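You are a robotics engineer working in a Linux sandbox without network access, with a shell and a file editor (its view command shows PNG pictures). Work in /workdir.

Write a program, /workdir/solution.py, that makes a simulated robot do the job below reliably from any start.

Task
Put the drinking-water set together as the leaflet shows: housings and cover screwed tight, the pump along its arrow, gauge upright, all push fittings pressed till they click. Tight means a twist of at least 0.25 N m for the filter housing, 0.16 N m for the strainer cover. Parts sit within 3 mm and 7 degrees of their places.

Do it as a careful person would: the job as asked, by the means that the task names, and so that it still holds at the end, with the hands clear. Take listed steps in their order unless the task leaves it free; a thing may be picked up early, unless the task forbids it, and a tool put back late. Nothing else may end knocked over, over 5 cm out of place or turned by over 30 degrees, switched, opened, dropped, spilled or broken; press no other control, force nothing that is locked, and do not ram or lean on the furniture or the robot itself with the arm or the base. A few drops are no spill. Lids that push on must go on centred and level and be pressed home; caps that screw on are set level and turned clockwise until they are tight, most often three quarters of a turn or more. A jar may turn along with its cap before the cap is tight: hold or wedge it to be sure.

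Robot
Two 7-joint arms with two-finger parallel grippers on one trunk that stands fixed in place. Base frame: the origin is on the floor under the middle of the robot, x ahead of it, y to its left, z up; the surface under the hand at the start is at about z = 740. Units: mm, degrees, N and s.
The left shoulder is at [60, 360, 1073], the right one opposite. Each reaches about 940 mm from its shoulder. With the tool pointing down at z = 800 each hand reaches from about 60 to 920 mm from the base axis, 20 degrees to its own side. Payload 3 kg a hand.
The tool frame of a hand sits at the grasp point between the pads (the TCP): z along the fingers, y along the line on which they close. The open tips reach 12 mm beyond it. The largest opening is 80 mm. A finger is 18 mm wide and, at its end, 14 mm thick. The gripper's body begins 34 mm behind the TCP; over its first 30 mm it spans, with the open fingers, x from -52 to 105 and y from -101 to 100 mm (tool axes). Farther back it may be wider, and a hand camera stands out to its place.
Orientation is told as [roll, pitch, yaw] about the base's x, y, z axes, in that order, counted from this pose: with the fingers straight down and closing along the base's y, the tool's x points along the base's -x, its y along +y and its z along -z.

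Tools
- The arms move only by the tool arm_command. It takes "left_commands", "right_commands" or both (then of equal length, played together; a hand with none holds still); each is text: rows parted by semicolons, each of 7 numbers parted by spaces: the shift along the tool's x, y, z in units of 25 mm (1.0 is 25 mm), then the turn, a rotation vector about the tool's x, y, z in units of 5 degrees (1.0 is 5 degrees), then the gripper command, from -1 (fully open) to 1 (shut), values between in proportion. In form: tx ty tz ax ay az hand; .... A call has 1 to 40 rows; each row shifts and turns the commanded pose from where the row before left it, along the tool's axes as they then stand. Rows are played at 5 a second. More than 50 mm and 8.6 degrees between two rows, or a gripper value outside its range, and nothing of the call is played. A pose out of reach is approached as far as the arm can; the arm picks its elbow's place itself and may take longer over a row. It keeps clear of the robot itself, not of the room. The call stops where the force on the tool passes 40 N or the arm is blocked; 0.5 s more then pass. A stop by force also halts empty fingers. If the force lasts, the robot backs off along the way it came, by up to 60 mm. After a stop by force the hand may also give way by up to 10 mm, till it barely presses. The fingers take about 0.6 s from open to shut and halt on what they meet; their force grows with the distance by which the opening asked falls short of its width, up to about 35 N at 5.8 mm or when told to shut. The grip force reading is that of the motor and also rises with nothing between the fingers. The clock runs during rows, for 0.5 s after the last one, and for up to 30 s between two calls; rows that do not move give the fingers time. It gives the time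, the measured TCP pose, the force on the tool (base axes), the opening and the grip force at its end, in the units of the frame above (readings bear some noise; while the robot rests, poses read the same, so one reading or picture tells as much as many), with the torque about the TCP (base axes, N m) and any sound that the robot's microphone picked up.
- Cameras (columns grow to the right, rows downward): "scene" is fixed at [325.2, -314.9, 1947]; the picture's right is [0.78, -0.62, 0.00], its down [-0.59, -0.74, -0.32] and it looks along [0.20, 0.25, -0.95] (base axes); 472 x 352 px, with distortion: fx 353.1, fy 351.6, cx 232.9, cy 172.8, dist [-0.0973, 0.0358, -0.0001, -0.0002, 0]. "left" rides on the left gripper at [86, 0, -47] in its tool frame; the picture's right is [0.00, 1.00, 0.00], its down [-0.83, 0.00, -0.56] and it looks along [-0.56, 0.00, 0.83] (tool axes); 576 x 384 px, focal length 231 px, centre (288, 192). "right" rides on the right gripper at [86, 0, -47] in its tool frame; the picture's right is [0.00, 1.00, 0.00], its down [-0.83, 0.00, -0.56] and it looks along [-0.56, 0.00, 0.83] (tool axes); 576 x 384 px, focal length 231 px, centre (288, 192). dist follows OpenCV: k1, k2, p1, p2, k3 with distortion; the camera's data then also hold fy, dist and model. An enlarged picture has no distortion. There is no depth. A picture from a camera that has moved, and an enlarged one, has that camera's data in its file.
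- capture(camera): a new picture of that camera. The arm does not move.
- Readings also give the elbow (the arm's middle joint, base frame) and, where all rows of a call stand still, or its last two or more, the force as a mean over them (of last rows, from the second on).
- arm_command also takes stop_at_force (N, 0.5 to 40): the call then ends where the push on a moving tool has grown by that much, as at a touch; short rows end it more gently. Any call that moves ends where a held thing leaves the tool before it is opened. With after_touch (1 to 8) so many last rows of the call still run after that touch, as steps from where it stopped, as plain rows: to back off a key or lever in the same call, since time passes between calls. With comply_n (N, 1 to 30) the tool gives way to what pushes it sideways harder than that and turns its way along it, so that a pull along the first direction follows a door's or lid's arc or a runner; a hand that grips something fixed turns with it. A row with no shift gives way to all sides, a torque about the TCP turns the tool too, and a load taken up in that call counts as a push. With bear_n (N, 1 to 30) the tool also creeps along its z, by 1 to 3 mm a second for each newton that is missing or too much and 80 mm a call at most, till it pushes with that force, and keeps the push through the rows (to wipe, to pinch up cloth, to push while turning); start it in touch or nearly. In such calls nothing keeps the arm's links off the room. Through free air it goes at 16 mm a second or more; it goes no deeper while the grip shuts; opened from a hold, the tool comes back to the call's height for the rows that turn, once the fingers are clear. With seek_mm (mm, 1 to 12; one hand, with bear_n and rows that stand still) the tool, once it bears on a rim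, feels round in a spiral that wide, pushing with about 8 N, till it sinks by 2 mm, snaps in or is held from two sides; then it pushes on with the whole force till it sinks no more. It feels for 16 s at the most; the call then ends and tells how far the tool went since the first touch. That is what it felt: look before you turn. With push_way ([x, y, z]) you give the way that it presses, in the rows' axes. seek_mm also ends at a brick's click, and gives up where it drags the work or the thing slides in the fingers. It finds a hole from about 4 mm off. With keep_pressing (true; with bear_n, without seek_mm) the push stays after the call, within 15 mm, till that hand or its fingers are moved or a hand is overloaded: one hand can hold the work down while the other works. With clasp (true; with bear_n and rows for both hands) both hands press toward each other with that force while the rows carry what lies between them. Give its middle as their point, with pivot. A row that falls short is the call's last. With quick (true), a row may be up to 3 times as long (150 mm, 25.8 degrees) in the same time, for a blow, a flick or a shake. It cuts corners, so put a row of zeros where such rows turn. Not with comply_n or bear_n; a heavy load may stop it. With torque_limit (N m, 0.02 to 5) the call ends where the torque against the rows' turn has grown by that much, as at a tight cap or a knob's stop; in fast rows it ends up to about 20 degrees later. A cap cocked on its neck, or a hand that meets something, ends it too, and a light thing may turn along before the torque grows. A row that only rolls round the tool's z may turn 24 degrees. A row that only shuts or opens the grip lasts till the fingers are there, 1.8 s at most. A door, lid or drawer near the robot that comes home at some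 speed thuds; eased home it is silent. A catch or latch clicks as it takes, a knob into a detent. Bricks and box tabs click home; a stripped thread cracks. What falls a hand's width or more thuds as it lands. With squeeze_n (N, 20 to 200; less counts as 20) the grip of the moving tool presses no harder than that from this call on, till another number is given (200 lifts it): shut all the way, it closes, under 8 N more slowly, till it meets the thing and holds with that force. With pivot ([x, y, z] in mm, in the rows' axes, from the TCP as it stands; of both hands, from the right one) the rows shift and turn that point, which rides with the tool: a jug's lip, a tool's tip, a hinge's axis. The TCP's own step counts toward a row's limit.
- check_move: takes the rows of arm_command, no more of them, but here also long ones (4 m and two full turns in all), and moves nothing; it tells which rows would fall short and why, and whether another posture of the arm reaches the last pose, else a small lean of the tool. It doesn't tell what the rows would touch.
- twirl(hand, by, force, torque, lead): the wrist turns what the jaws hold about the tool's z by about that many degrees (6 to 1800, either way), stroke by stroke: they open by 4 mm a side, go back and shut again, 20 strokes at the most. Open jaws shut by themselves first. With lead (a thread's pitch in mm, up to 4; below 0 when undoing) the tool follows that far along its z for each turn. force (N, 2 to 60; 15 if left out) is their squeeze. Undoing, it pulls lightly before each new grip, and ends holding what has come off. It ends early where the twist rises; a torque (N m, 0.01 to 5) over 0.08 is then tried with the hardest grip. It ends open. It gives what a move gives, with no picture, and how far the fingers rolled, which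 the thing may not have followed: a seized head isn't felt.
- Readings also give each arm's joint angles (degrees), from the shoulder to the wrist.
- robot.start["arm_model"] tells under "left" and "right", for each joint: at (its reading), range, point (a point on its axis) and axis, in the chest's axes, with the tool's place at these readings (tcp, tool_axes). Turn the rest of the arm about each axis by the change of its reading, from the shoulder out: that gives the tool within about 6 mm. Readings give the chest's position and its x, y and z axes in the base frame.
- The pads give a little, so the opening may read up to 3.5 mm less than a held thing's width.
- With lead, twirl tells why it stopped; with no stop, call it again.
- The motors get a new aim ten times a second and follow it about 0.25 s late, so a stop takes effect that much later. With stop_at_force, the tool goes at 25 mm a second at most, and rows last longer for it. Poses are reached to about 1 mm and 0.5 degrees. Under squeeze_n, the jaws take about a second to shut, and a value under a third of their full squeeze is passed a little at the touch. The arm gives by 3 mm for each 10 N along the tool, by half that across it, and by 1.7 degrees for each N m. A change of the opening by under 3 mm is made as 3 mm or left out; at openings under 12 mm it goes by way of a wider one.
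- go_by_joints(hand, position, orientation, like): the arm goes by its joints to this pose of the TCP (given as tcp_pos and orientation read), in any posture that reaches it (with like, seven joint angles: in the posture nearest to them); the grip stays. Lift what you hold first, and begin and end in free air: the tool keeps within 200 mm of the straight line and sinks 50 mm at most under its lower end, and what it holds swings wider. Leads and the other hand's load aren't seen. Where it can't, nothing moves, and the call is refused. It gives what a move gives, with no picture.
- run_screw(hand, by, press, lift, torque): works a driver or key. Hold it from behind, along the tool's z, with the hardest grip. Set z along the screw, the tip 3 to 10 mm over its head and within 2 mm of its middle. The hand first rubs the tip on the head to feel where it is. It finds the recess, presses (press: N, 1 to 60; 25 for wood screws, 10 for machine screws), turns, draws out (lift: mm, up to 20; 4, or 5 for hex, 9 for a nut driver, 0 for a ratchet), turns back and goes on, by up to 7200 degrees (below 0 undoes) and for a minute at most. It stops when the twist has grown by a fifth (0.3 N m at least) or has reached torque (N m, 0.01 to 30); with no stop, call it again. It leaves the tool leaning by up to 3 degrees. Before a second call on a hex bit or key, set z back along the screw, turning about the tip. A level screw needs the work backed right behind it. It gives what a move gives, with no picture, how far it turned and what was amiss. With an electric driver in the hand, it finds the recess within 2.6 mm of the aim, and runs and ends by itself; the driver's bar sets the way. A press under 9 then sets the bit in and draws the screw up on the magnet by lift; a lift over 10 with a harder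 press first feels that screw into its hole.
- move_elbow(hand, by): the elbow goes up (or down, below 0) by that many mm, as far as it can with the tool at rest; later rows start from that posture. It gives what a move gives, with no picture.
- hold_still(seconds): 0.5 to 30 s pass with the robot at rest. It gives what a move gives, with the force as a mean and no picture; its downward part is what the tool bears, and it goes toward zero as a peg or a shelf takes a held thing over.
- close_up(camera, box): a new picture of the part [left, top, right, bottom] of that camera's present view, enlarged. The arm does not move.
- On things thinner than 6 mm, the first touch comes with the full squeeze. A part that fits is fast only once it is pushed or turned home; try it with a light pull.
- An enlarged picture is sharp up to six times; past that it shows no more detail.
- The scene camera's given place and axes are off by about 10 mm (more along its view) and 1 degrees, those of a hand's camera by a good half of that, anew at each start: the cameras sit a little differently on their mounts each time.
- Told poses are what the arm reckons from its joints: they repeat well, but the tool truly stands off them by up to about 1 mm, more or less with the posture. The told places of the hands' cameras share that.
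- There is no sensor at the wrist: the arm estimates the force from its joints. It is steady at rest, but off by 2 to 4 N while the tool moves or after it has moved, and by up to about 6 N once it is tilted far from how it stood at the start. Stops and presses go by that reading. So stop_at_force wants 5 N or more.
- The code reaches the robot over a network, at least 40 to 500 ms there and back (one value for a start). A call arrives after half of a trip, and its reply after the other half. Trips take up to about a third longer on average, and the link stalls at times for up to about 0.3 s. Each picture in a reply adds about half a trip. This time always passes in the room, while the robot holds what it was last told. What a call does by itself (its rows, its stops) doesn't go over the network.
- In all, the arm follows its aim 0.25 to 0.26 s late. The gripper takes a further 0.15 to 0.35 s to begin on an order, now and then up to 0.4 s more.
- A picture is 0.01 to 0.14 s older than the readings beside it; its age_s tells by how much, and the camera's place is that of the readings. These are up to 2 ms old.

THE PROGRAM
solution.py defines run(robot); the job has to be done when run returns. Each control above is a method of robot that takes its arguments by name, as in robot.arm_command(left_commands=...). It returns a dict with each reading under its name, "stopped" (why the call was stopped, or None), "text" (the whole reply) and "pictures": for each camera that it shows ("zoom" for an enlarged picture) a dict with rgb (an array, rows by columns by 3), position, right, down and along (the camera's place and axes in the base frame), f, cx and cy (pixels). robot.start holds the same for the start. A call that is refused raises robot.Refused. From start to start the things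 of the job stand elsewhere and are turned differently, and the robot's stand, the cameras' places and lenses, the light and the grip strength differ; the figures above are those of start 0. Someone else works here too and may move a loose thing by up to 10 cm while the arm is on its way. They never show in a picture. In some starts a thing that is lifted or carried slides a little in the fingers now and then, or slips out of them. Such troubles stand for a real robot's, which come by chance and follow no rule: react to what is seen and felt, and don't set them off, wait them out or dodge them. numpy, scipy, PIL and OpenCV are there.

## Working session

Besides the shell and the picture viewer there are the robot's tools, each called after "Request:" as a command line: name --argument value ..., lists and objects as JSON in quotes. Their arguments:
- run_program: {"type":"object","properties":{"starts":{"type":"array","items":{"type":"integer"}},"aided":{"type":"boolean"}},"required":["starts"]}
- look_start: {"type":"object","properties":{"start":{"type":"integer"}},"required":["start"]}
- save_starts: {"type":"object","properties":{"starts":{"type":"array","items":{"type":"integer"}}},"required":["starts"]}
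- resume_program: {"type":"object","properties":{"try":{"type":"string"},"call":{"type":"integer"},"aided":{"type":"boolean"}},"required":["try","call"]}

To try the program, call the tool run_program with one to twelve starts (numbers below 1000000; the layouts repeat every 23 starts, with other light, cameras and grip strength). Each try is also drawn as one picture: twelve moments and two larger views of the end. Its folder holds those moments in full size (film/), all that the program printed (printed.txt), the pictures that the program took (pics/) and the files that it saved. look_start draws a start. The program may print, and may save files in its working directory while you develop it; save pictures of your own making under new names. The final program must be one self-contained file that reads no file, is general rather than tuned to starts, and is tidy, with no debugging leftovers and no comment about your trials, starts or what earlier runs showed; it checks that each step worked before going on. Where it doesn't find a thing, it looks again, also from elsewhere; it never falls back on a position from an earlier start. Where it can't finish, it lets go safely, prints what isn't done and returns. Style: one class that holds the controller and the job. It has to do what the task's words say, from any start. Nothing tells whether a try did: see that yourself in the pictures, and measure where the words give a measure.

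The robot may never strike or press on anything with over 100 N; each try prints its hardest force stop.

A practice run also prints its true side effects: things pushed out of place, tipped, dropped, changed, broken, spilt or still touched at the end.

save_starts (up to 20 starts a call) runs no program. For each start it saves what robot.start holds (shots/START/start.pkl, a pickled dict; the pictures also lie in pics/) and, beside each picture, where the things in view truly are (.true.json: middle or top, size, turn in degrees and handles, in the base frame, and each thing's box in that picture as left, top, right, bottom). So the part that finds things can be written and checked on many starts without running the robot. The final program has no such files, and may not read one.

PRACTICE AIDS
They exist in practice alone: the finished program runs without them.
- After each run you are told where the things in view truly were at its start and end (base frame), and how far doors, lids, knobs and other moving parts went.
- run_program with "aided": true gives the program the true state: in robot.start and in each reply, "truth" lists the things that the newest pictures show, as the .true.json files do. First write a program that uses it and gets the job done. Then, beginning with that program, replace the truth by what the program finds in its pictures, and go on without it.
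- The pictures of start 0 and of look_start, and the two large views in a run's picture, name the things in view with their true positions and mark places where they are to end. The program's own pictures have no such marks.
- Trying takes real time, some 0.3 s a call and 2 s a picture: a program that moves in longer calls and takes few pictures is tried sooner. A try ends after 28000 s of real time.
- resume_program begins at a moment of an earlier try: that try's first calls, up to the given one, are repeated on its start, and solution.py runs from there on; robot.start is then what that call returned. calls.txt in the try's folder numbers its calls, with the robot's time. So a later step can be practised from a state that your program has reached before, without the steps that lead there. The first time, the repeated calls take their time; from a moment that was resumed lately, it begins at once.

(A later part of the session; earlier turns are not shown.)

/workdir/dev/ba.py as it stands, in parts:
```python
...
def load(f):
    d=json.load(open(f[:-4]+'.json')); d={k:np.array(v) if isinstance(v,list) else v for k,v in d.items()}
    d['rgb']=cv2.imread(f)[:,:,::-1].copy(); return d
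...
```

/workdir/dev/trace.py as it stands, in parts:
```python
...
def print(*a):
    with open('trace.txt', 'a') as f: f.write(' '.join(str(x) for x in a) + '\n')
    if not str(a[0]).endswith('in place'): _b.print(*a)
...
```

```bash
cd /workdir; cat src/60_room.py
```

```text
# ---------------------------------------------------------------- room for the hand

MAP_CORNER, MAP_CELL, MAP_SIZE = np.array([100.0, -900.0]), 2.0, (600, 900)
MARGINS, MARGIN_COSTS = (2, 4, 8, 16), (np.inf, 2.0, 1.0, 0.3)
# What one more carry costs, and a spot at the table's front edge; how far the arm has to be able to rise from a grasp.
LEG_COST, EDGE_COST, LIFT = 5.0, 1.5, 110.0


def height_maps(things, floor=TABLE, filled=None):
    """The heights of the things' tops, for each margin once, raised and widened by it.

    Posts and sockets that go into or round the thing filled are left out.
    """
    heights = np.zeros(MAP_SIZE, np.float32)
    for thing in things:
        back = inverse(thing.frame)
        for solid in thing.sort.solids:
            corners = carry(thing.frame, solid.corners)
            top = np.append(corners.mean(0)[:2], corners[:, 2].max())
            if filled and distance_to(filled.sort.solids, carry(inverse(filled.frame), top)) < 0:
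                continue
            bounds = (np.array([corners.min(0), corners.max(0)])[:, :2] - MAP_CORNER) // MAP_CELL
            low, high = np.clip(bounds + [[0], [2]], 0, MAP_SIZE).astype(int)
            window = heights[low[0]:high[0], low[1]:high[1]]
            cells = MAP_CORNER + MAP_CELL * (low + np.moveaxis(np.indices(window.shape), 0, -1))
            enter, leave = crossing(solid, carry(back, np.insert(cells, 2, top[2], axis=2)), -back[:3, 2])
            window[:] = np.maximum(window, (top[2] - enter) * (enter < leave))
    discs = [cv2.getStructuringElement(cv2.MORPH_ELLIPSE, (int(2 * margin / MAP_CELL) + 1,) * 2) for margin in MARGINS]
    return [np.maximum(cv2.dilate(heights, disc) + margin / 2, floor) for disc, margin in zip(discs, MARGINS)]


def headroom(maps, points):
    """For each map and each set of points, how far the set stays over the map."""
    cells = np.clip(np.rint((points[..., :2] - MAP_CORNER) / MAP_CELL), 0, np.array(MAP_SIZE) - 1).astype(np.int32)
    index = cells[..., 0] * MAP_SIZE[1] + cells[..., 1]
    return np.array([(points[..., 2] - heights.ravel()[index]).min(-1) for heights in maps])


def band(profile, low, high, spacing, axis=1):
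    """Points on the skin of a profile that is drawn out along a main axis."""
    corners = np.array(profile, float)
    rim = np.vstack([np.linspace(a, b, int(np.ceil(norm(b - a) / spacing)), endpoint=False)
                     for a, b in zip(corners, np.roll(corners, 1, 0))])
    return np.vstack([np.insert(rim, axis, at, axis=1)
                      for at in np.linspace(low, high, int(np.ceil((high - low) / spacing)) + 1)])


# Points on the skin of a finger, of the rest of the hand with its camera, and of the lower half of a unit ball.
FINGER = np.vstack([band([(x, z) for x, _, z in solid.corners[[0, 1, 5, 4]]], *solid.corners[[0, 2], 1], 7)
                    for solid in finger_solids(0)[3:]])
PALM = np.vstack([band([(-20, -34), (20, -34), (20, -55), (-20, -55)], -102, 102, 11),
                  band([(-22, -70), (22, -70), (25, -118), (-25, -118)], -102, 102, 17),
                  band([(46, 12), (23, 104), (-23, 104), (-46, 12),
                        (-43, -20), (-24, -41), (0, -47), (24, -41), (43, -20)], -160, -104, 14, axis=2),
                  band([(-52, -45), (-20, -45), (-20, -85), (-52, -85)], -17, 17, 12),
                  band([(100, -52), (112, -71), (93, -85), (20, -102), (20, -90), (76, -66)], -17, 17, 12),
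                  *(circle(49, (0, 0, z), count=12) for z in (-180, -205, -230, -260, -290))])
BOWL = np.vstack([circle(np.cos(dip), (0, 0, -np.sin(dip)), count=count)
                  for dip, count in ((0, 12), (0.7, 10), (1.3, 4))])


def hand_points(tools, *openings):
    """Points on the hand at tool poses, with the fingers at each of the openings."""
    fingers = [carry(tools, FINGER * (1, side, 1)) + side * np.reshape(opening, (-1, 1, 1)) / 2 * tools[:, None, :3, 1]
               for opening in openings for side in (-1, 1)]
    return np.concatenate([carry(tools, PALM)] + fingers, 1)


def wrist_points(arm):
    """Points on the lower side of the wrist and the forearm."""
    forearm = arm.elbow - arm.wrist
    return np.concatenate([(arm.wrist + share * forearm)[:, None] + radius * BOWL
                           for share, radius in ((0, 85), (0.3, 75), (0.6, 75))], 1)


def backed_off(tools, distance=35.0):
    """Tool poses drawn back as steeply as the fingers can slide off what is between them."""
    return shifted(tools, distance * unit(Z - tools[..., 2:3, 1] * tools[..., :3, 1]))


def awkwardness(tools):
    """What speaks against tool poses that lean far or have the camera below the fingers."""
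    tilts = angle_between(tools[:, :3, 2], -Z)
    return (tilts / 75) ** 2 + 6 * ramp(tilts, 50, 80) + np.maximum(-tools[:, 2, 0], 0)


def tool_costs(maps, tools, widths, openings):
    """For each hand and tool pose how awkward it is to come down there; inf where it can't be done."""
    widths, openings = (np.broadcast_to(values, len(tools)) for values in (widths, openings))
    costs = np.where(reach_left(tools) > 0, awkwardness(tools), np.inf)
    for part in batches(np.isfinite(costs).any(0)):
        touching = headroom(maps, hand_points(tools[part], widths[part], openings[part])) < 1
        costs[:, part] += np.where(touching.T, MARGIN_COSTS, 0).max(1)
    for part in batches(np.isfinite(costs).any(0) & (np.abs(tools[:, 2, 1]) > 0.1)):
        touching = headroom(maps[:1], hand_points(backed_off(tools[part]), openings[part]))[0] < 1
        costs[:, part] += np.where(touching, np.inf, 0)
    for cost, hand, parked in zip(costs, HANDS, HANDS[::-1]):
        cost += 8 * ramp(norm((tools - PARKS[parked])[:, :2, 3]), 300, 150)
        for lift in (0, LIFT):
            for part in batches(np.isfinite(cost)):
                stance = posture(hand, shifted(tools[part], lift * Z))
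                clear = headroom(maps[-1:], wrist_points(arm_at(hand, stance.joints)))[0] > 0
                cost[part] += np.where(clear, 0.25 * stance.strain, np.inf)
    return costs


def batches(chosen, size=1000):
    numbers = np.flatnonzero(chosen)
    return [numbers[first:first + size] for first in range(0, len(numbers), size)]


def plan_route(maps, hand, joints, tool, openings, load):
    """Joint readings along the lowest way by the joints to over a tool pose; None if no way is clear.

    The way begins over the tool's present place. load: the points of a held thing in the tool's frame.
    """
    start = arm_at(hand, joints).tool
    levels = np.arange(min(start[2, 3], tool[2, 3]), 1150, 20.0)
    ends = [posture(hand, shifted(end, np.maximum(levels - end[2, 3], 0)[:, None] * Z), like)
            for end, like in ((start, joints), (tool, posture(hand, tool).joints))]
    for level, first, last, strain in zip(levels, ends[0].joints, ends[1].joints, ends[0].strain + ends[1].strain):
        path = np.linspace(joints if level <= start[2, 3] else first, last, 37)
        arm = arm_at(hand, path)
        points = np.concatenate([hand_points(arm.tool, *openings), wrist_points(arm), carry(arm.tool, load)], 1)
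        if np.isfinite(strain) and headroom(maps[-1:], points).min() > 12:
            return path
    return None


# ---------------------------------------------------------------- planning

def misgivings(tools, failed):
    """What speaks against tool poses that are like some that have failed."""
    probes = [(0, 50, 0), (0, -50, 0), (0, 0, -100)]
    return sum(4 * ramp(norm(carry(tools, probes) - carry(tool, probes)).max(-1), 30, 8) for tool in failed)


def hold_costs(maps, sort, holds, frames, steepest, letting_go=False, failed=()):
    """For a thing at each of the poses and each mode (a hand and a hold): the cost and the tool's pose.

    steepest: how far the line on which the jaws close may slope.
    """
    spins = pose(axes=about(2, np.arange(sort.spins) * 360 / sort.spins))
    tools = frames[:, None, None] @ spins @ np.array([hold.frame for hold in holds])[:, None]
    slopes = np.abs(tools[..., 2, 1])
    usable = (slopes < steepest) & (tools[..., 2, 2] < -0.2)
    jaws = [(hold.release - 9, hold.release) if letting_go else (hold.width, hold.opening) for hold in holds]
    widths, openings, extras = np.c_[jaws, [hold.cost for hold in holds]][np.nonzero(usable)[1]].T
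    costs = np.full((len(SIDES),) + usable.shape, np.inf)
    costs[:, usable] = (tool_costs(maps, tools[usable], widths, openings)
                        + extras / 2 + 6 * slopes[usable] + misgivings(tools[usable], failed))
    tools = np.take_along_axis(tools[None], costs.argmin(-1)[..., None, None, None], 3)[:, :, :, 0]
    return Record(costs=np.hstack(costs.min(-1)), tools=np.concatenate(tools, 1))


def body_points(thing):
    """Points a little inside a resting thing's skin."""
    points = carry(thing.frame, np.vstack([outline(thing.sort.shape, 1e4 * axis)[0] for axis in (X, Y)]))
    return points - 4 * unit((points - middle_of(thing)) * (1, 1, 0)) + 3 * Z


def evolve(judge, ranges, count, keep, shares, seed=0):
    """The judge's verdict on the samples with the lowest marks. In each round the best stray by a share of a range."""
    (low, high), random = np.transpose(ranges), np.random.default_rng(seed)
    samples = random.uniform(low, high, (count, len(low)))
    for share in shares:
        marks = np.concatenate([judge(samples[part]).marks for part in batches(np.ones(len(samples)))])
        best = samples[np.argsort(marks)[:keep]]
        samples = np.vstack([best, np.clip(random.normal(np.repeat(best, 9, 0), share * (high - low)), low, high)])
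    return judge(best)


def crowding(gaps):
    """What speaks against gaps that fall short."""
    return 3 * np.sqrt(np.maximum(-gaps, 0)).sum(0)


def odd_pick(maps, thing, lengthwise):
    """The best grasp of a lying round thing at any place, lean and roll, also askew, so that the jaws turn it."""
    own, skin = height_maps([thing], floor=0)[:1], carry(inverse(thing.frame), body_points(thing))
    body, down = max(thing.sort.solids, key=lambda solid: (solid.half[0], solid.half[2])), heading(-thing.frame[2])
    if lengthwise:
        width, radius = 2 * thing.sort.shape.middle[2], thing.sort.solids[0].radii[0]
        ranges = [(width / 2,) * 2, (90, 90), (-radius - 8, radius + 8), (-15, 15)]
    else:
        width, radius, room = 2 * body.half[0], 0, body.half[2] - 0.3 * body.half.min()
        ranges = [(body.centre[2] - room, body.centre[2] + room), (25, 155), (0, 0), (-30, 30)]
    ranges += [(down - 32, down + 32), (0, 11), (-6, 6), (width + 7, min(width + 24, 80)), (-1, 1)]

    def judge(samples):
        height, lean, sideways, skew, spin, offset, aside, openings, flip = samples.T
        axes = about(1, -lean) @ DOWN @ about(2, 180 * (flip > 0) + 90 * lengthwise)
        frames = pose(axes=about(2, spin)) @ pose(np.c_[-offset, sideways, height], axes)
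        tools = thing.frame @ frames
        tools = pose(tools[:, :3, 3] + aside[:, None] * tools[:, :3, 1] * (1, 1, 0), about(2, skew) @ tools[:, :3, :3])
        points = hand_points(tools, openings, width)
        gaps = np.array([headroom(maps[:1], points)[0] - 2, headroom(own, hand_points(tools, openings))[0] - 1,
                         headroom(maps[:1], carry(tools @ inverse(frames), skin))[0], reach_left(tools).max(0) - 3])
        depth = 12 * np.sin(np.radians(lean)) + 9 * np.abs(np.cos(np.radians(lean))) - offset
        bite = np.minimum(depth, 9 - np.abs(sideways)) + radius
        flaws = (5 * ramp(bite, 9, 1) ** 2 + np.abs(skew) / 10 + np.abs(aside) / 6
                 + np.abs(height - body.centre[2]) / 40 + 6 * np.abs(tools[:, 2, 1]) + misgivings(tools, thing.failed))
        return Record(marks=flaws + awkwardness(tools) + 2 * (headroom(maps[1:2], points)[0] < 1) + crowding(gaps),
                      flaws=np.where(gaps.min(0) > -0.5, flaws, np.inf), tools=tools, frames=frames, openings=openings)

    best = evolve(judge, ranges, 5000, 150, (0.15, 0.1, 0.06, 0.04, 0.02, 0.01, 0))
    costs = tool_costs(maps, best.tools, width, best.openings) + best.flaws + 1
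    i = costs.min(0).argmin()
    hold = altered(thing.sort.holds[0], frame=best.frames[i], width=width, opening=best.openings[i],
                   release=min(width + 10, best.openings[i]), cost=4.0)
    return Record(hold=hold, costs=costs[:, i], tool=best.tools[i])


def pick_costs(others, thing, thorough=True):
    """The holds for taking a thing and, for each mode, the cost and the tool's pose."""
    sort, maps = thing.sort, height_maps(others)
    usual = hold_costs(maps, sort, sort.holds, thing.frame[None], 0.55, failed=thing.failed)
    odd = Record(hold=sort.holds[0], costs=np.inf, tool=np.eye(4))
    if thorough and usual.costs.min() > 3.5 and sort.spins == ROUND and abs(thing.frame[2, 2]) < 0.3:
        ways = (False, True)[:1 + (sort.shape.middle[2] < 36)]
        odd = min((odd_pick(maps, thing, lengthwise) for lengthwise in ways), key=lambda pick: pick.costs.min())
    ends = len(sort.holds) * np.array([1, 2])
    return Record(holds=sort.holds + [odd.hold], costs=np.insert(usual.costs[0], ends, odd.costs),
                  tools=np.insert(usual.tools[0], ends, odd.tool, 0))


def pick_cost(others, thing, thorough=True):
    return pick_costs(others, thing, thorough).costs.min()


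def lay_poses(maps, sort, count=12):
    """Poses in which a thing may be put down on the roomiest spots of the table."""
    room = cv2.distanceTransform(np.uint8(maps[0] <= TABLE), cv2.DIST_L2, 5)[::5, ::5] * MAP_CELL
    grid = MAP_CORNER + 5 * MAP_CELL * np.moveaxis(np.indices(room.shape), 0, -1)
    near = (grid[..., 0] > 380) & (shoulder_distance(grid) < 700) & (np.abs(grid[..., 1]) < 480)
    appeal = np.where(near & (room > min(sort.shape.reach, 45) + 22),
                      np.minimum(room, 100) - 0.2 * norm(grid - (520, 0)), -np.inf)
    frames = []
    while count and np.isfinite(appeal.max()):
        cell = np.unravel_index(appeal.argmax(), appeal.shape)
        for rest in sort.rests[:sort.lays]:
            repeats = sort.spins if abs(rest[2, 2]) > 0.99 else 1
            frames += [resting(sort.shape, turn(yaw * Z) @ rest, grid[cell], TABLE)
                       for yaw in np.arange(0, 360 / repeats, 30)]
        appeal[norm(grid - grid[cell]) < 80] = -np.inf
        count -= 1
    return np.array(frames).reshape(-1, 4, 4)


def plan_leg(others, sort, holds, starting, goal, lay=False):
    """The next carry on the cheapest way to the goal; None if there is no way.

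    starting: what it costs to begin in each mode. With lay, this carry has to end on the table.
    """
    final = hold_costs(height_maps(others, filled=Record(sort=sort, frame=goal)), sort, holds, goal[None], 0.55,
                       letting_go=True)
    onward, direct = np.full(len(starting), np.inf), final.costs[0] + (np.inf if lay else 0)
    if (starting + direct).min() > starting.min() + LEG_COST:
        maps = height_maps(others)
        spots = lay_poses(maps, sort)
        laid = hold_costs(maps, sort, holds, spots, 0.2)
        laid.costs += EDGE_COST * ramp(carry(spots, sort.shape.middle)[:, :1], 500, 380)
        regrasp = LEG_COST * (3 if sort is GAUGE else 1)
        for _ in range(3 if len(spots) else 0):
            remaining = (laid.costs + np.minimum(final.costs[0], onward)).min(1) + regrasp
            onward = (laid.costs + remaining[:, None]).min(0)
    total = starting + np.minimum(direct, onward)
    mode = total.argmin()
    if not np.isfinite(total[mode]):
        return None
    hold, last = holds[mode % len(holds)], direct[mode] <= onward[mode]
    tool = final.tools[0, mode] if last else laid.tools[(laid.costs[:, mode] + remaining).argmin(), mode]
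    return Record(cost=total[mode], mode=mode, hand=HANDS[mode // len(holds)], hold=hold, last=last,
                  target=tool @ inverse(hold.frame))


# Points on a pad, and for each its zone: the middle (0, 1), the rim (2) and just beyond it (3).
PAD = np.array([(x, 0, z) for x in (-11.5, -7.5, -5, 0, 5, 7.5, 11.5) for z in (-10.5, -6.5, -4, 2, 8, 10.5, 14.5)])
PAD_ZONES = np.abs(np.indices((7, 7)) - 3).max(0).ravel()


def pinch(solids, tools):
    """For tool poses in a thing's frame: the middle and width of what the pads meet, and the flaws of that pinch."""
    enter, leave = np.moveaxis([crossing(solid, carry(tools, PAD), tools[:, None, :3, 1]) for solid in solids], 1, 0)
    near, far = np.where(enter < leave, enter, 99).min(0), np.where(enter < leave, leave, -99).max(0)
    core, pad, beyond = (np.maximum(far - near, 0)[:, PAD_ZONES <= zone].max(1) for zone in (1, 2, 3))
    first, last = near[:, PAD_ZONES <= 2].min(1), far[:, PAD_ZONES <= 2].max(1)
    width = np.maximum(last - first, 0)
    flaws = 1.5 * (beyond - pad) + 4 * ramp(pad - core, 0, 8) + (width - pad) / 3 + 4 * ramp(pad, 5, 0) + 9 * (pad == 0)
    return (first + last) / 2, width, flaws


def plan_pluck(others, thing):
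    """Any pinch by which a thing can be lifted out of a tight place; None if there is none."""
    body, hull = RING_WALL if thing.sort is RING else thing.sort, hull_of(thing)
    maps, own = height_maps(others), height_maps([Record(sort=body, frame=thing.frame)], floor=0)[:1]
    ranges = [*zip(hull.min(0), hull.max(0) + 12 * Z), (-55, 55), (-55, 55), (-200, 200), (6, 20)]

    def judge(samples):
        place, tilt, yaw, slack = samples[:, :3], samples[:, 3:6] * (1, 1, 0), samples[:, 5], samples[:, 6]
        tools = pose(place, turn(tilt) @ about(2, yaw) @ DOWN)
        centre, widths, flaws = pinch(body.solids, inverse(thing.frame) @ tools)
        tools, openings = shifted(tools, centre[:, None] * tools[:, :3, 1]), np.minimum(widths + slack, 80)
        fingers = np.concatenate([hand_points(backed_off(tools, back), openings) for back in (0, 12)], 1)
        slope = np.abs(tools[:, 2, 1])
        gaps = np.array([headroom(maps[:1], fingers)[0] - 2, headroom(maps[:1], hand_points(tools, widths))[0] - 2,
                         headroom(own, fingers)[0], reach_left(tools).max(0) - 3, 50 * (0.6 - slope)])
        flaws += norm(tools[:, :3, 3] - middle_of(thing)) / 25 + 3 * slope + 6 / slack + misgivings(tools, thing.failed)
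        good, costs = (gaps.min(0) > -0.5) & (flaws < 14), np.full((len(HANDS), len(tools)), np.inf)
        costs[:, good] = tool_costs(maps, tools[good], widths[good], openings[good]) + flaws[good]
        return Record(marks=flaws + awkwardness(tools) + crowding(gaps) + 5 * np.isinf(costs).all(0),
                      costs=costs, tools=tools, widths=widths, openings=openings)

    best = evolve(judge, ranges, 12000, 300, (0.12, 0.1, 0.08, 0.06, 0.04, 0.03, 0.02, 0.01, 0), len(thing.failed))
    side, i = np.unravel_index(best.costs.argmin(), best.costs.shape)
    hold = Record(frame=inverse(thing.frame) @ best.tools[i], width=best.widths[i], opening=best.openings[i], shut=0.0,
                  leeway=max(best.widths[i] - 2, 3))
    return Record(hand=HANDS[side], tool=best.tools[i], hold=hold) if np.isfinite(best.costs.min()) else None


def pushers(thing, way):
    """Tool poses, each with an opening, from which the fingers push a thing one way."""
    middle, tall, own = middle_of(thing), hull_of(thing)[:, 2].max() - TABLE, height_maps([thing], floor=0)[:1]
    bearings = [heading(middle - shoulder) for shoulder in SHOULDERS.values()]
    bearings = [0, *bearings, *(bearing + wrap(4 * (heading(way) - bearing)) / 4 for bearing in bearings)]
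    stances = product(np.unique(np.round(bearings)), (0, 12, 22, 30, 38), range(0, 360, 90))
    axes = np.array([turn(bearing * Z) @ turn(-tilt * Y) @ DOWN @ turn(yaw * Z) for bearing, tilt, yaw in stances])
    track = middle * (1, 1, 0) + np.arange(-96, 50, 3.0)[:, None] * way
    for opening, height in product((0.0, 80.0), (2.5, 0.3 * tall, 0.55 * tall)):
        levels = TABLE + height - hand_points(pose(axes=axes), opening)[..., 2].min(1)
        for tools in pose(track + levels[:, None, None] * Z, axes[:, None]):
            gaps = headroom(own, hand_points(tools, opening))[0]
            about_to_touch = (np.minimum(gaps[:-7], gaps[1:-6]) > 0) & (gaps[2:-5] <= 0) & (gaps[7:] < -8)
            yield from ((tool, opening) for tool in tools[np.flatnonzero(about_to_touch)])


def push_ways(others, thing, distances):
    """The ways in which a thing can usefully be pushed, each with the cost of taking it after each distance."""
    sort, maps, body = thing.sort, height_maps(others), body_points(thing)
    for axis in thing.frame[:3, :3].T[np.abs(thing.frame[2, :3]) < 0.5]:
        rolls = sort.spins == ROUND and abs(axis @ thing.frame[:3, 2]) + abs(thing.frame[2, 2]) < 0.5
        for way in unit(np.outer((1, -1), axis * (1, 1, 0))):
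            free = np.minimum.accumulate(headroom(maps[:1], body + distances[:, None, None] * way)[0]) > 0
            costs = np.full(len(distances), np.inf)
            for i in np.flatnonzero(free)[1::2]:
                pushed = Record(sort=sort, frame=shifted(thing.frame, distances[i] * way), failed=[])
                costs[i] = pick_cost(others, pushed, thorough=False) + distances[i] / 30 + 3 * rolls
            if np.isfinite(costs.min()):
                yield way, costs


def plan_push(others, thing):
    """A straight push with the fingers that leaves a thing where it can be taken; None if there is none."""
    maps, distances, pushes = height_maps(others), np.arange(10, 220, 10.0), []
    for way, later in push_ways(others, thing, distances):
        for tool, opening in pushers(thing, way):
            if headroom(maps[:1], hand_points(tool[None], opening)).min() < 1:
                continue
            path = shifted(tool, np.append(0, distances + 7)[:, None] * way)
            costs = np.maximum.accumulate(tool_costs(maps, path, opening, opening), 1)[:, 1:] + later
            costs += opening / 40 + 10 * np.abs(tool[:3, :2].T @ way).min()
            side, i = np.unravel_index(costs.argmin(), costs.shape)
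            if np.isfinite(costs.min()):
                pushes.append(Record(cost=costs.min(), hand=HANDS[side], opening=opening, tool=tool, end=path[i + 1],
                                     target=shifted(thing.frame, distances[i] * way)))
    return min(pushes, key=lambda push: push.cost, default=None)
```

```bash
cd /workdir; cat dev/mk.py; cat dev/x_rec.py; ls /tmp/tp_086_start196/*.pkl | head -30; ls runs | tail -15; sed -n 245,275p runs/086_start196/calls.txt | cut -c1-260
```

```text
"""mk.py [rundir call] [--until N] : builds a traced solution.py (optionally resuming from a saved state)"""
import sys,glob,pickle,re,os,py_compile
a=sys.argv[1:]; until=99
if '--until' in a: i=a.index('--until'); until=int(a[i+1]); del a[i:i+2]
res=''; exp=''
if '--exp' in a: i=a.index('--exp'); exp=open(a[i+1]).read(); del a[i:i+2]
if a:
    d=glob.glob('/workdir/runs/%s*'%a[0])[0]; st=pickle.load(open(glob.glob(d+'/**/state%04d.pkl'%int(a[1]),recursive=True)[0],'rb')); st['calls']=int(a[1])
    st['first']=sum(1 for n,f,l,loose in st['things'] if not loose)-4
    for h in ('mounts','plates'): st[h]={k:v.tolist() for k,v in st[h].items()}
    res=pickle.dumps(st,protocol=2) and None
    import numpy as np
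    for h in ('mounts','plates'): st[h]={k:np.array(v) for k,v in st[h].items()}
    res=pickle.dumps(st).hex()
src=''.join(open(f).read() for f in sorted(glob.glob('/workdir/src/*.py')))
open('/workdir/solution.py','w').write(src+open('/workdir/dev/trace.py').read()+'RESUME=%r\nUNTIL=%d\n'%(res,until)+exp)
py_compile.compile('/workdir/solution.py',doraise=True)

# ---- dev: record all calls
import pickle as _pk
class _Rec:
    def __init__(s, robot):
        s._r, s.start, s.Refused = robot, robot.start, robot.Refused
        s._f = open('rec.pkl', 'wb'); _pk.dump(dict(robot.start), s._f)
    def __getattr__(s, name):
        def call(**k):
            try: r = getattr(s._r, name)(**k)
            except s.Refused as e:
                _pk.dump((name, k, str(e)), s._f); s._f.flush(); raise
            _pk.dump((name, k, dict(r)), s._f); s._f.flush()
            return r
        return call
def run(robot):
    Assembler(_Rec(robot)).run()
/tmp/tp_086_start196/state0032.pkl
/tmp/tp_086_start196/state0052.pkl
/tmp/tp_086_start196/state0077.pkl
/tmp/tp_086_start196/state0104.pkl
/tmp/tp_086_start196/state0128.pkl
/tmp/tp_086_start196/state0149.pkl
/tmp/tp_086_start196/state0169.pkl
/tmp/tp_086_start196/state0192.pkl
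083_start195
084_start195
085_start195
086_start196
086_start197
086_start198
086_start199
086_start200
086_start201
086_start202
086_start203
086_start204
086_start205
086_start206
086_start207
245 456.9 s arm_command
246 457.9 s arm_command
247 467.1 s twirl
248 470.0 s arm_command
249 471.0 s arm_command
250 472.0 s arm_command
251 473.0 s arm_command
252 474.1 s arm_command
253 483.6 s twirl
254 486.5 s arm_command
255 487.5 s arm_command
256 488.5 s arm_command
257 489.5 s arm_command
258 490.6 s arm_command
259 511.2 s twirl
260 512.5 s arm_command
261 516.9 s arm_command
262 523.4 s arm_command
263 532.2 s arm_command
264 534.0 s arm_command
265 535.6 s arm_command
266 537.4 s arm_command
267 539.0 s arm_command
```

```bash
cd /workdir; cat dev/trace.py; cat dev/stops.py; cat > /tmp/a.py <<'E'
import sys; sys.path.insert(0,'dev')
import pickle,glob
f=open(glob.glob('runs/086_start196/**/rec.pkl',recursive=True)[0],'rb'); pickle.load(f)
i=0
while True:
    try: n,k,r=pickle.load(f)
    except EOFError: break
    i+=1
    if i>=222:
        h='left' if (k.get('hand')=='left' or 'left_commands' in k or k.get('camera')=='left') else 'right'
        print(i,n,{a:(b if not isinstance(b,str) else b[:40]) for a,b in k.items() if a not in('like',)}, r[h+'_tcp_pos'],r[h+'_orientation'],r[h+'_grip_width'],r[h+'_finger_force'],r[h+'_force'],r[h+'_ft_torque'],r['stopped'],r.get('fingers rolled'))
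        if i==259: print(r['text'])
E
python3 /tmp/a.py | cut -c1-420
```

```text
# ---------------- dev tracing
import time as _time, pickle as _pickle, traceback as _tb
np.set_printoptions(precision=1, suppress=True, linewidth=220)
_D = [0]
_N = [0]
_PIC = [0]
def _f(fr):
    if fr is None: return 'None'
    return '%s ax%s yaw%.0f' % (fr[:3, 3], np.round(fr[:3, 2] * 100), heading(fr[:3, 0]))
def _desc(t): return '%d%s%s' % (round(angle_between(t[:3, 2], -Z)), '' if abs(t[2, 0]) < .05 else 'h' if t[2, 0] > 0 else 'l', 'r' if abs(t[2, 1]) > .1 else '')
import builtins as _b
_LOG = []
def _p(*a):
    with open('trace.txt', 'a') as f: f.write('  ' * _D[0] + ' '.join(str(x) for x in a) + '\n')
def print(*a):
    with open('trace.txt', 'a') as f: f.write(' '.join(str(x) for x in a) + '\n')
    if not str(a[0]).endswith('in place'): _b.print(*a)
def _wrap(name, before=None, after=None):
    old = getattr(Assembler, name)
    def new(s, *a, **k):
        if before: _p('>', name, 't=%.0f c=%d' % (s.now['time'], _N[0]), before(s, *a, **k))
        _D[0] += 1
        try: r = old(s, *a, **k)
        finally: _D[0] -= 1
        if after: _p('<', name, after(s, r, *a, **k))
        return r
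    setattr(Assembler, name, new)
_oldcall = Assembler.call
def _call(s, control, **k):
    _N[0] += 1
    try: r = _oldcall(s, control, **k)
    except s.robot.Refused as e:
        _p('REFUSED', control, e); raise
    o = {a: b for a, b in k.items() if not a.endswith('commands') and a not in ('position', 'orientation', 'like', 'hand')}
    if r or s.now.get('heard') or control == 'twirl' or 'bear_n' in o or 'squeeze_n' in o:
        _p('.', control, o, 'c=%d t=%.1f' % (_N[0], s.now['time']), 'tcp', s.read('tcp_pos'), 'F', s.read('force'), 'w', s.read('grip_width'), 'heard', s.now.get('heard'), 'rolled', s.now.get('fingers rolled'), 'STOP', r and r.split(': ')[-1][:48])
    return r
Assembler.call = _call
_oldview = Assembler.view_of
def _view(s, p):
    _N[0] += 1; _PIC[0] += 1
    return _oldview(s, p)
Assembler.view_of = _view
_LOUD = [0]
_oldfit = fit_pose
_FITS = []
def fit_pose(views, model, frame, spread, **k):
    r = _oldfit(views, model, frame, spread, **k)
    if _LOUD[0]:
        _p('fit pic%d' % _PIC[0], 'plate' if model is PLATE else '', 'score %.2f' % r.score, r.values)
        v = views[0]
        im = np.clip(v.rgb[:, :, ::-1], 0, 255).astype('u1').copy()
        for q in seen_edges(v, model, r.frame).spots: cv2.circle(im, tuple((q * 8).round().astype(int).tolist()), 5, (0, 255, 255), -1, cv2.LINE_AA, 3)
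        _FITS.append(1); cv2.imwrite('f%03d_%d.jpg' % (_PIC[0], len(_FITS)), im, [1, 80])
    return r
def _loud(name):
    old = getattr(Assembler, name)
    def new(s, *a, **k):
        _LOUD[0] += 1
        try: return old(s, *a, **k)
        finally: _LOUD[0] -= 1
    setattr(Assembler, name, new)
for _n in ('measure', 'seat_error', 'check_hold', 'tuck'): _loud(_n)
def _state(s):
    return dict(mounts=s.mounts, plates=s.plates, bench=s.bench, hand=s.hand, openings=s.openings, things=[(t.sort.name, t.frame, t.lost, t.loose) for t in s.things])
def _save(s, *a, **k):
    _pickle.dump(_state(s), open('state%04d.pkl' % _N[0], 'wb')); return ''
_wrap('survey', lambda s: '', lambda s, r: _save(s) + str({h: (s.mounts[h][:3, 3], turn_of(s.mounts[h][:3, :3]), _f(s.plates[h])) for h in SIDES}) + ''.join('\n    %s %s' % (t.sort.name, _f(t.frame)) for t in s.things))
_wrap('mount', lambda s, st: _save(s) + '%d %s' % (st.number, st.sort.name), lambda s, r, st: r)
_wrap('bring', lambda s, l: '%s %s %s>%s mode %d cost %.1f last %s from %s to %s' % (l.thing.sort.name, l.hand, _desc(l.tool), _desc(l.target @ l.hold.frame), l.mode, l.cost, l.last, _f(l.thing.frame), _f(l.target)), lambda s, r, l: r)
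_wrap('shove', lambda s, p: '%s %s %s open %d by %s' % (p.thing.sort.name, p.hand, _desc(p.tool), p.opening, (p.target - p.thing.frame)[:3, 3]), lambda s, r, p: _f(p.thing.frame))
_wrap('take', None, lambda s, r, l: '%s %s w %s' % (r, _f(l.thing.frame), s.read('grip_width')))
_wrap('seek', lambda s, t: t.sort.name, lambda s, r, t: '%s %s' % (t.lost, _f(t.frame)))
_wrap('lower', None, lambda s, r, tool, *a, **k: '%s off %s F %s' % (r < 3, (s.tool() - tool)[:3, 3], s.read('force')))
_wrap('tuck', lambda s, *a: '', lambda s, r, *a: r)
_wrap('fasten', None, lambda s, r, t, st: '%s %s' % (r, carry(inverse(s.plates[s.hand] @ pose((*st.at, st.seat))), t.frame[:3, 3])))
_wrap('replan_held', lambda s, l, lay: 'grip off %s %s' % ((s.held.grip - l.hold.frame)[:3, 3], turn_of(l.hold.frame[:3, :3].T @ s.held.grip[:3, :3])), lambda s, r, l, lay: l.last)
_wrap('screw', lambda s, *a: '', lambda s, r, *a: r)
_wrap('press', lambda s, *a: '', lambda s, r, *a: r)
_wrap('set_down', lambda s: '')
_wrap('pluck', lambda s, m: '%s %s %s w %.0f open %.0f at %s y %s' % (m.thing.sort.name, m.hand, _desc(m.tool), m.hold.width, m.hold.opening, m.hold.frame[:3, 3], m.hold.frame[:3, 1]), lambda s, r, m: _f(m.thing.frame))
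_wrap('look_round', lambda s, p, *a: p)
_oldhang = fit_hanging
def fit_hanging(v, seat):
    l, _LOUD[0] = _LOUD[0], 0
    r = _oldhang(v, seat); _LOUD[0] = l
    _p('hanging %.2f high at %.0f' % (r.score, heading(-r.frame[:3, 2]))); return r
_oldmatch = match
def match(views, sort, *a):
    h = _oldmatch(views, sort, *a)
    _p('match', sort.name, h and '%.2f %.2f %s %s' % (h.share, h.score, h.sure, _f(h.frame)))
    return h
_oldcal = calibrate
def calibrate(v, p):
    r = _oldcal(v, p); _p('calibrate', len(v), r and r.mount[:3, 3]); return r
_KINDS = {k.name: k for k in [BASE, LEAFLET] + SEARCH_ORDER}
def run(robot):
    s = Assembler(robot)
    try:
        if RESUME:
            st = _pickle.loads(bytes.fromhex(RESUME))
            def survey():
                s.mounts, s.plates, s.bench, s.hand, s.openings, s.floor = st['mounts'], st['plates'], st['bench'], st['hand'], st['openings'], TABLE
                for name, fr, lost, loose in st['things']:
                    s.note(_KINDS[name], fr); s.things[-1].lost, s.things[-1].loose = lost, loose
            s.survey = survey
            _N[0] = st['calls']
            if st['first']: s.clear_the_back = lambda: None
        else: st = dict(first=0)
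        old = s.mount
        s.mount = lambda step: old(step) if st['first'] <= step.number < UNTIL else step.number == UNTIL and _save(s) or True
        if 'experiment' in globals(): s.survey(); experiment(s)
        else: s.run()
    except Exception:
        print(_tb.format_exc())
    finally:
        globals()['S'] = s
    print('cpu %.0f calls %d' % (_time.process_time(), _N[0]))
_wrap('slip_on', None, lambda s, r, tool, *a, **k: 'off %s w %s' % ((s.tool() - tool)[:3, 3], s.read('grip_width')))
_wrap('rock_loose', lambda s, *a: '', lambda s, r, *a: r)
import pickle,sys,glob,numpy as np
def recs(d):
    f=open(glob.glob('/workdir/runs/%s/**/rec.pkl'%d,recursive=True)[0],'rb'); out=[]
    while True:
        try: out.append(pickle.load(f))
        except EOFError: return out
if __name__=='__main__':
  for d in sys.argv[1:]:
    R=recs(d)
    for i,(n,k,r) in enumerate(R[1:],1):
        if isinstance(r,dict) and 'passed its limit' in str(r.get('stopped')):
            for j in range(i-3,i+3):
                n,k,r=R[j]
                if not isinstance(r,dict): continue
                h=k.get('hand') or k.get('camera') or ('left' if 'left_commands' in k else 'right')
                print(d,j,n,{a:(b if not isinstance(b,str) else (b[:60],b.count(';')+1)) for a,b in k.items() if a not in('like',)},r.get(h+'_tcp_pos'),r.get(h+'_force'),r.get(h+'_grip_width'),str(r.get('stopped'))[:150])
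222 arm_command {'right_commands': '0.0036 -0.0035 -0.4310 0.0000 0.0000 0.0'} [712.3, 37.9, 902.4] [0.1, 0.2, 74.9] 64.6 0.1 [-0.1, -2.0, -1.3] [0.22, -0.16, -0.01] None None
223 arm_command {'right_commands': '0.0035 0.0017 -1.0000 0.0000 0.0000 0.00'} [712.8, 38.4, 927.0] [0.1, 0.2, 74.9] 64.6 0.0 [-0.1, -0.9, 0.2] [0.11, -0.14, -0.02] None None
224 arm_command {'right_commands': '0.0008 0.0004 -0.2302 0.0000 0.0000 0.00'} [712.7, 38.0, 933.3] [0.1, 0.2, 74.9] 64.6 0.0 [0.2, -0.9, -0.1] [0.09, -0.1, 0.02] None None
225 arm_command {'right_commands': '0.0000 0.0000 0.0000 0.0000 0.0000 0.000'} [712.6, 38.0, 933.1] [0.1, 0.2, 74.9] 72.5 0.0 [0.1, -0.9, -0.1] [0.09, -0.1, 0.02] None None
226 go_by_joints {'hand': 'right', 'position': [712.0465719702173, 37.922905218544614, 932.7541125525834], 'orientation': [0.07528766891630105, -0.008854215199214891, 79.95036770062516]} [712.1, 38.1, 933.0] [0.1, 0.2, 79.7] 72.5 0.1 [-0.1, -0.5, -0.9] [0.08, -0.19, -0.02] None None
227 arm_command {'right_commands': '0.0023 -0.0003 0.4049 0.0025 -0.0208 -0.'} [711.9, 38.4, 913.4] [-0.1, -0.2, 80.2] 72.5 0.1 [0.8, -1.0, 1.5] [0.2, -0.06, 0.04] None None
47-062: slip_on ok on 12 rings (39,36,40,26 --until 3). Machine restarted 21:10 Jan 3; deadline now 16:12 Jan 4
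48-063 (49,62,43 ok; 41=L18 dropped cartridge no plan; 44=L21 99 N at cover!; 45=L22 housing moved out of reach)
49-063_start44 call 594 = pad stuck on cover (reproduces). Rocking 8 deg about tool y frees it -> rock_loose; ease_out = gentle liftTraceback (most recent call last):
  File "/tmp/a.py", line 11, in <module>
    print(i,n,{a:(b if not isinstance(b,str) else b[:40]) for a,b in k.items() if a not in('like',)}, r[h+'_tcp_pos'],r[h+'_orientation'],r[h+'_grip_width'],r[h+'_finger_force'],r[h+'_force'],r[h+'_ft_torque'],r['stopped'],r.get('fingers rolled'))
                                                                                                      ~^^^^^^^^^^^^^^
KeyError: 'right_tcp_pos'
```

```bash
cd /workdir; sed -n 95,234p src/20_models.py
```

```text
def finger_solids(opening, margin=0.0):
    """The two fingers in the tool's frame."""
    pieces = ((9, 0, 14, -8, 12), (10, 2, 21, -22, -8), (11, 7, 27, -36, -22))
    return [block("hand", (-width - margin, width + margin),
                  sorted((side * (opening / 2 + inner - margin), side * (opening / 2 + outer + margin))),
                  (back - margin, front + margin))
            for side in (-1, 1) for width, inner, outer, back, front in pieces]


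def grasps(width, opening, ways, offset=0.0, turns=(0,), roll=0, cost=0.0, at=(0, 0, 0), soft=False):
    """Tool poses in a part's frame. ways: leans from the part's axis, each with the TCP's height on that axis.

    From leans of 35 degrees on, the TCP stands off the axis, so that the fingertips clear the table when the part lies.
    Each also tells how far the jaws are shut, how far their reading may then be off the width, and where they let go.
    """
    frames = [pose(at, turn(spin * Z))
              @ pose((-offset * (lean > 35), 0, height), turn(-lean * Y) @ DOWN @ turn((flip + roll) * Z))
              for lean, height in ways for spin in turns for flip in (0, 180)]
    shut, leeway, slack = (RING_SQUASHED, 20.0, 30) if soft else (0.0, 4.5, 10)
    return [Record(frame=frame, width=width, opening=opening, shut=shut, leeway=leeway,
                   release=min(width + slack, opening), cost=cost) for frame in frames]


def kind(name, model, rests, spins=1, level=TABLE, solids=None, holds=(), lays=1, squeeze=200, presses=(), twin=None):
    """A sort of thing.

    rests: the ways it can lie, the usual one first; lays: how many of them it may be put down in;
    spins: how often it repeats about its z; level: what it is expected on; holds: its grasps;
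    presses: the points by which it is pressed home; twin: an axis about which it looks much the same after half a turn.
    Its record also tells, as plain, the share of its edges that has to show for it to count as seen.
    """
    twin = None if twin is None else pose(model.middle, turn(180 * twin)) @ pose(-model.middle)
    return Record(name=name, shape=model, rests=rests, spins=spins, level=level, solids=solids or model.solids,
                  holds=holds, lays=lays, squeeze=squeeze, presses=presses, twin=twin,
                  plain=0.22 if model.clear else 0.3)


PLATE = plate_shape()
UPRIGHT, LYING, OVERTURNED = np.eye(3), turn(90 * Y), turn(180 * Y)
ROUND = 24

BASE = kind("base plate", PLATE, [UPRIGHT],
            solids=PLATE.solids + [block("white", (-12.5, 12.5), (-201.5, 201.5), (-23, -20))]
            + [rod("grey", 5, -20, -17, (0, y)) for y in (-190.5, 190.5)])
LEAFLET = kind("leaflet", shape([block("paper", (0, 1), (-211, 211), (0, 302))], spacing=6), [turn(30 * Y)],
               solids=[block("paper", (-2, 150), (-216, 216), (-2, 306))])
BOARD = kind("board", shape([block("wood", (-48.5, 48.5), (-101.5, 101.5), (0, 17))], spacing=4), [UPRIGHT], 2)
RACK = kind("rack", shape([block("wood", (-123, 123), ys, (0, 8)) for ys in ((-15, -9), (9, 15))], spacing=4),
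            [UPRIGHT], 2, solids=[block("wood", (-123, 123), (-15, 15), (0, 8))])

RING = kind("seal ring", tube_shape("red", 29, 22.8, 5, hole="grey"), [UPRIGHT], ROUND, TABLE + 8,
            holds=grasps(42, 72, [(0, 6.2)], soft=True)
            + grasps(42, 72, [(15, 8), (30, 9), (44, 9)], cost=1.5, soft=True)
            + grasps(42, 72, [(0, 13.6), (15, 15.5)], cost=7, soft=True)
            + grasps(42, 63, [(0, 10), (0, 14.2), (15, 16.1), (30, 17.1)], cost=12, soft=True))
RING_WALL = Record(solids=[rod("red", 3.1, 0, 5, at[:2]) for at in circle(25.9, (0, 0, 0), count=40)])
CARTRIDGES = [kind(colour + " cartridge", tube_shape(colour, 17, 5.56, 70, side), [UPRIGHT, LYING], ROUND,
                   lays=2, squeeze=20,
                   holds=grasps(34, 54, [(0, 55), (15, 55), (30, 55), (45, 54), (58, 52), (90, 35)])
                   + grasps(34, 43, [(0, 60), (20, 62), (45, 60), (90, 35), (125, 16)], 4, cost=2))
              for colour, side in (("white", "pale"), ("black", None), ("orange", None))]
HOUSING = kind("filter housing", cup_shape(27.5, 23, 105), [LYING, UPRIGHT, OVERTURNED], ROUND, lays=2, twin=X,
               holds=grasps(55, 78, [(0, 88), (20, 88), (42, 86), (55, 84), (90, 52)])
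               + grasps(55, 66, [(42, 86), (65, 80), (90, 52), (90, 25), (90, 80), (115, 25), (138, 19)], 6, cost=2))
MESH = kind("strainer mesh", mesh_shape(), [UPRIGHT, LYING], ROUND, lays=2, squeeze=20,
            holds=grasps(23, 44, [(0, 27), (15, 28), (30, 29), (45, 26), (90, 17)], 5.5)
            + grasps(23, 31, [(0, 36), (20, 37), (45, 31), (90, 17), (130, 10)], 5.5, cost=2))
COVER = kind("strainer cover", cup_shape(20, 15, 56), [LYING, UPRIGHT, OVERTURNED], ROUND, lays=2, twin=X,
             holds=grasps(40, 62, [(0, 46), (20, 44), (42, 42), (55, 40), (90, 28)])
             + grasps(40, 50, [(42, 42), (65, 36), (90, 28), (115, 20), (138, 14)], 6, cost=2)
             + grasps(56, 70, [(90, 28)], 13, roll=90, cost=3))
PUMP = kind("pump", pump_shape(), [UPRIGHT, turn(99 * Y), turn(-99 * Y)], presses=[(0, 0, 36)], twin=Z,
            holds=grasps(74, 80, [(0, 49.5)]) + grasps(74, 80, [(15, 51), (30, 52), (48, 52)], 7, (0, 180), cost=0.5)
            + grasps(22, 48, [(0, 42), (15, 43), (30, 44)], turns=(90, -90), cost=2)
            + grasps(18, 40, [(48, 52)], 6, range(0, 181, 30), cost=5, at=(0, -28, 0))
            + grasps(18, 40, [(48, 52)], 6, range(180, 361, 30), cost=5, at=(0, 28, 0)))
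LINK = kind("link pipe", link_shape(), [LYING, UPRIGHT, OVERTURNED], 2,
            presses=[(0, 0, 35), (0, 27.5, 39), (0, -27.5, 39)],
            holds=grasps(71, 80, [(0, 30), (40, 28), (48, 28), (56, 28), (72, 27), (108, 24), (130, 23)], 9)
            + grasps(71, 80, [(90, 26)], 6)
            + grasps(12, 28, [(90, 30)], 6, roll=90, cost=2)
            + grasps(12, 28, [(90, 30)], 10, turns=(-35, -18, 18, 35), roll=90, cost=3))
TAILS = [kind(colour + " hose tail", tail_shape(colour), [LYING, UPRIGHT, OVERTURNED], ROUND, presses=[(0, 0, 47)],
              holds=grasps(18, 40, [(0, 30), (40, 25), (48, 25), (56, 25), (72, 23), (108, 20), (130, 19)], 8)
              + grasps(18, 40, [(90, 21)], 5)
              + grasps(18, 26, [(45, 25), (90, 21), (130, 19)], 8, cost=2)
              + grasps(47, 60, [(90, 23.5)], 9, roll=90, cost=3))
         for colour in ("blue", "green")]
GAUGE = kind("gauge", gauge_shape(True), [UPRIGHT, OVERTURNED, turn(55 * Y), LYING], presses=[(0, 0, 39)],
             holds=grasps(38, 58, [(0, 33)], turns=range(0, 180, 15))
             + grasps(38, 58, [(18, 34), (34, 35), (50, 35)], turns=range(0, 360, 20), cost=0.3))
# A gauge that has fallen over is stood in its socket whichever way its label faces, and taken again from there.
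FALLEN_GAUGE = kind("gauge", gauge_shape(False), GAUGE.rests[::-1], ROUND, lays=2,
                    holds=grasps(38, 58, [(0, 33), (18, 34), (34, 35), (50, 35)], 3)
                    + grasps(38, 50, [(40, 35), (55, 33), (72, 31), (90, 30)], 3, cost=2)
                    + grasps(38, 50, [(115, 22), (130, 21), (145, 21)], 3, cost=2))


def fitting(sort, at, seat, entry, finish=None, torque=0.0, release=None):
    """A step of the leaflet; finish names how the part is made fast.

    Heights of the part's foot over the plate: at home (seat), at first contact (entry), where it is let go (release)
    and where it then comes to rest (landing).
    """
    release = seat if release is None else release
    return Record(sort=sort, at=at, seat=seat, entry=entry, finish=finish, torque=torque, release=release,
                  landing={"screw": release, "press": release - 1}.get(finish, seat),
                  turns=360 * (release - seat) / THREAD_PITCH)


STEPS = [altered(step, number=number) for number, step in enumerate([
    *(fitting(RING, HEADS[i], 0, 39, "tuck", release=16) for i in (2, 0, 1)),
    *(fitting(sort, at, 21, 39) for sort, at in zip(CARTRIDGES, HEADS)),
    *(fitting(HOUSING, at, 6, 91, "screw", torque=0.5, release=15) for at in HEADS),
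    fitting(MESH, STRAINER, 15, 27),
    fitting(COVER, STRAINER, 1, 49, "screw", torque=0.35, release=10),
    fitting(PUMP, (FRONT, 0), 1, 8, "press", release=2),
    *(fitting(LINK, (FRONT, y), 37, 52, "press", release=41) for y in (55.5, -55.5)),
    *(fitting(sort, at, 6, 20, "press", release=10) for sort, at in zip(TAILS, (INLET, OUTLET))),
    fitting(GAUGE, GAUGE_SOCKET, 6, 20, "press", release=10),
])]


def last_step(sort):
    return [step for step in STEPS if step.sort.name == sort.name][-1]


def middle_of(thing):
    return carry(thing.frame, thing.sort.shape.middle)


def hull_of(thing):
    return carry(thing.frame, thing.sort.shape.hull)


def blockers_of(things):
    return [(thing.sort.solids, thing.frame) for thing in things]
```

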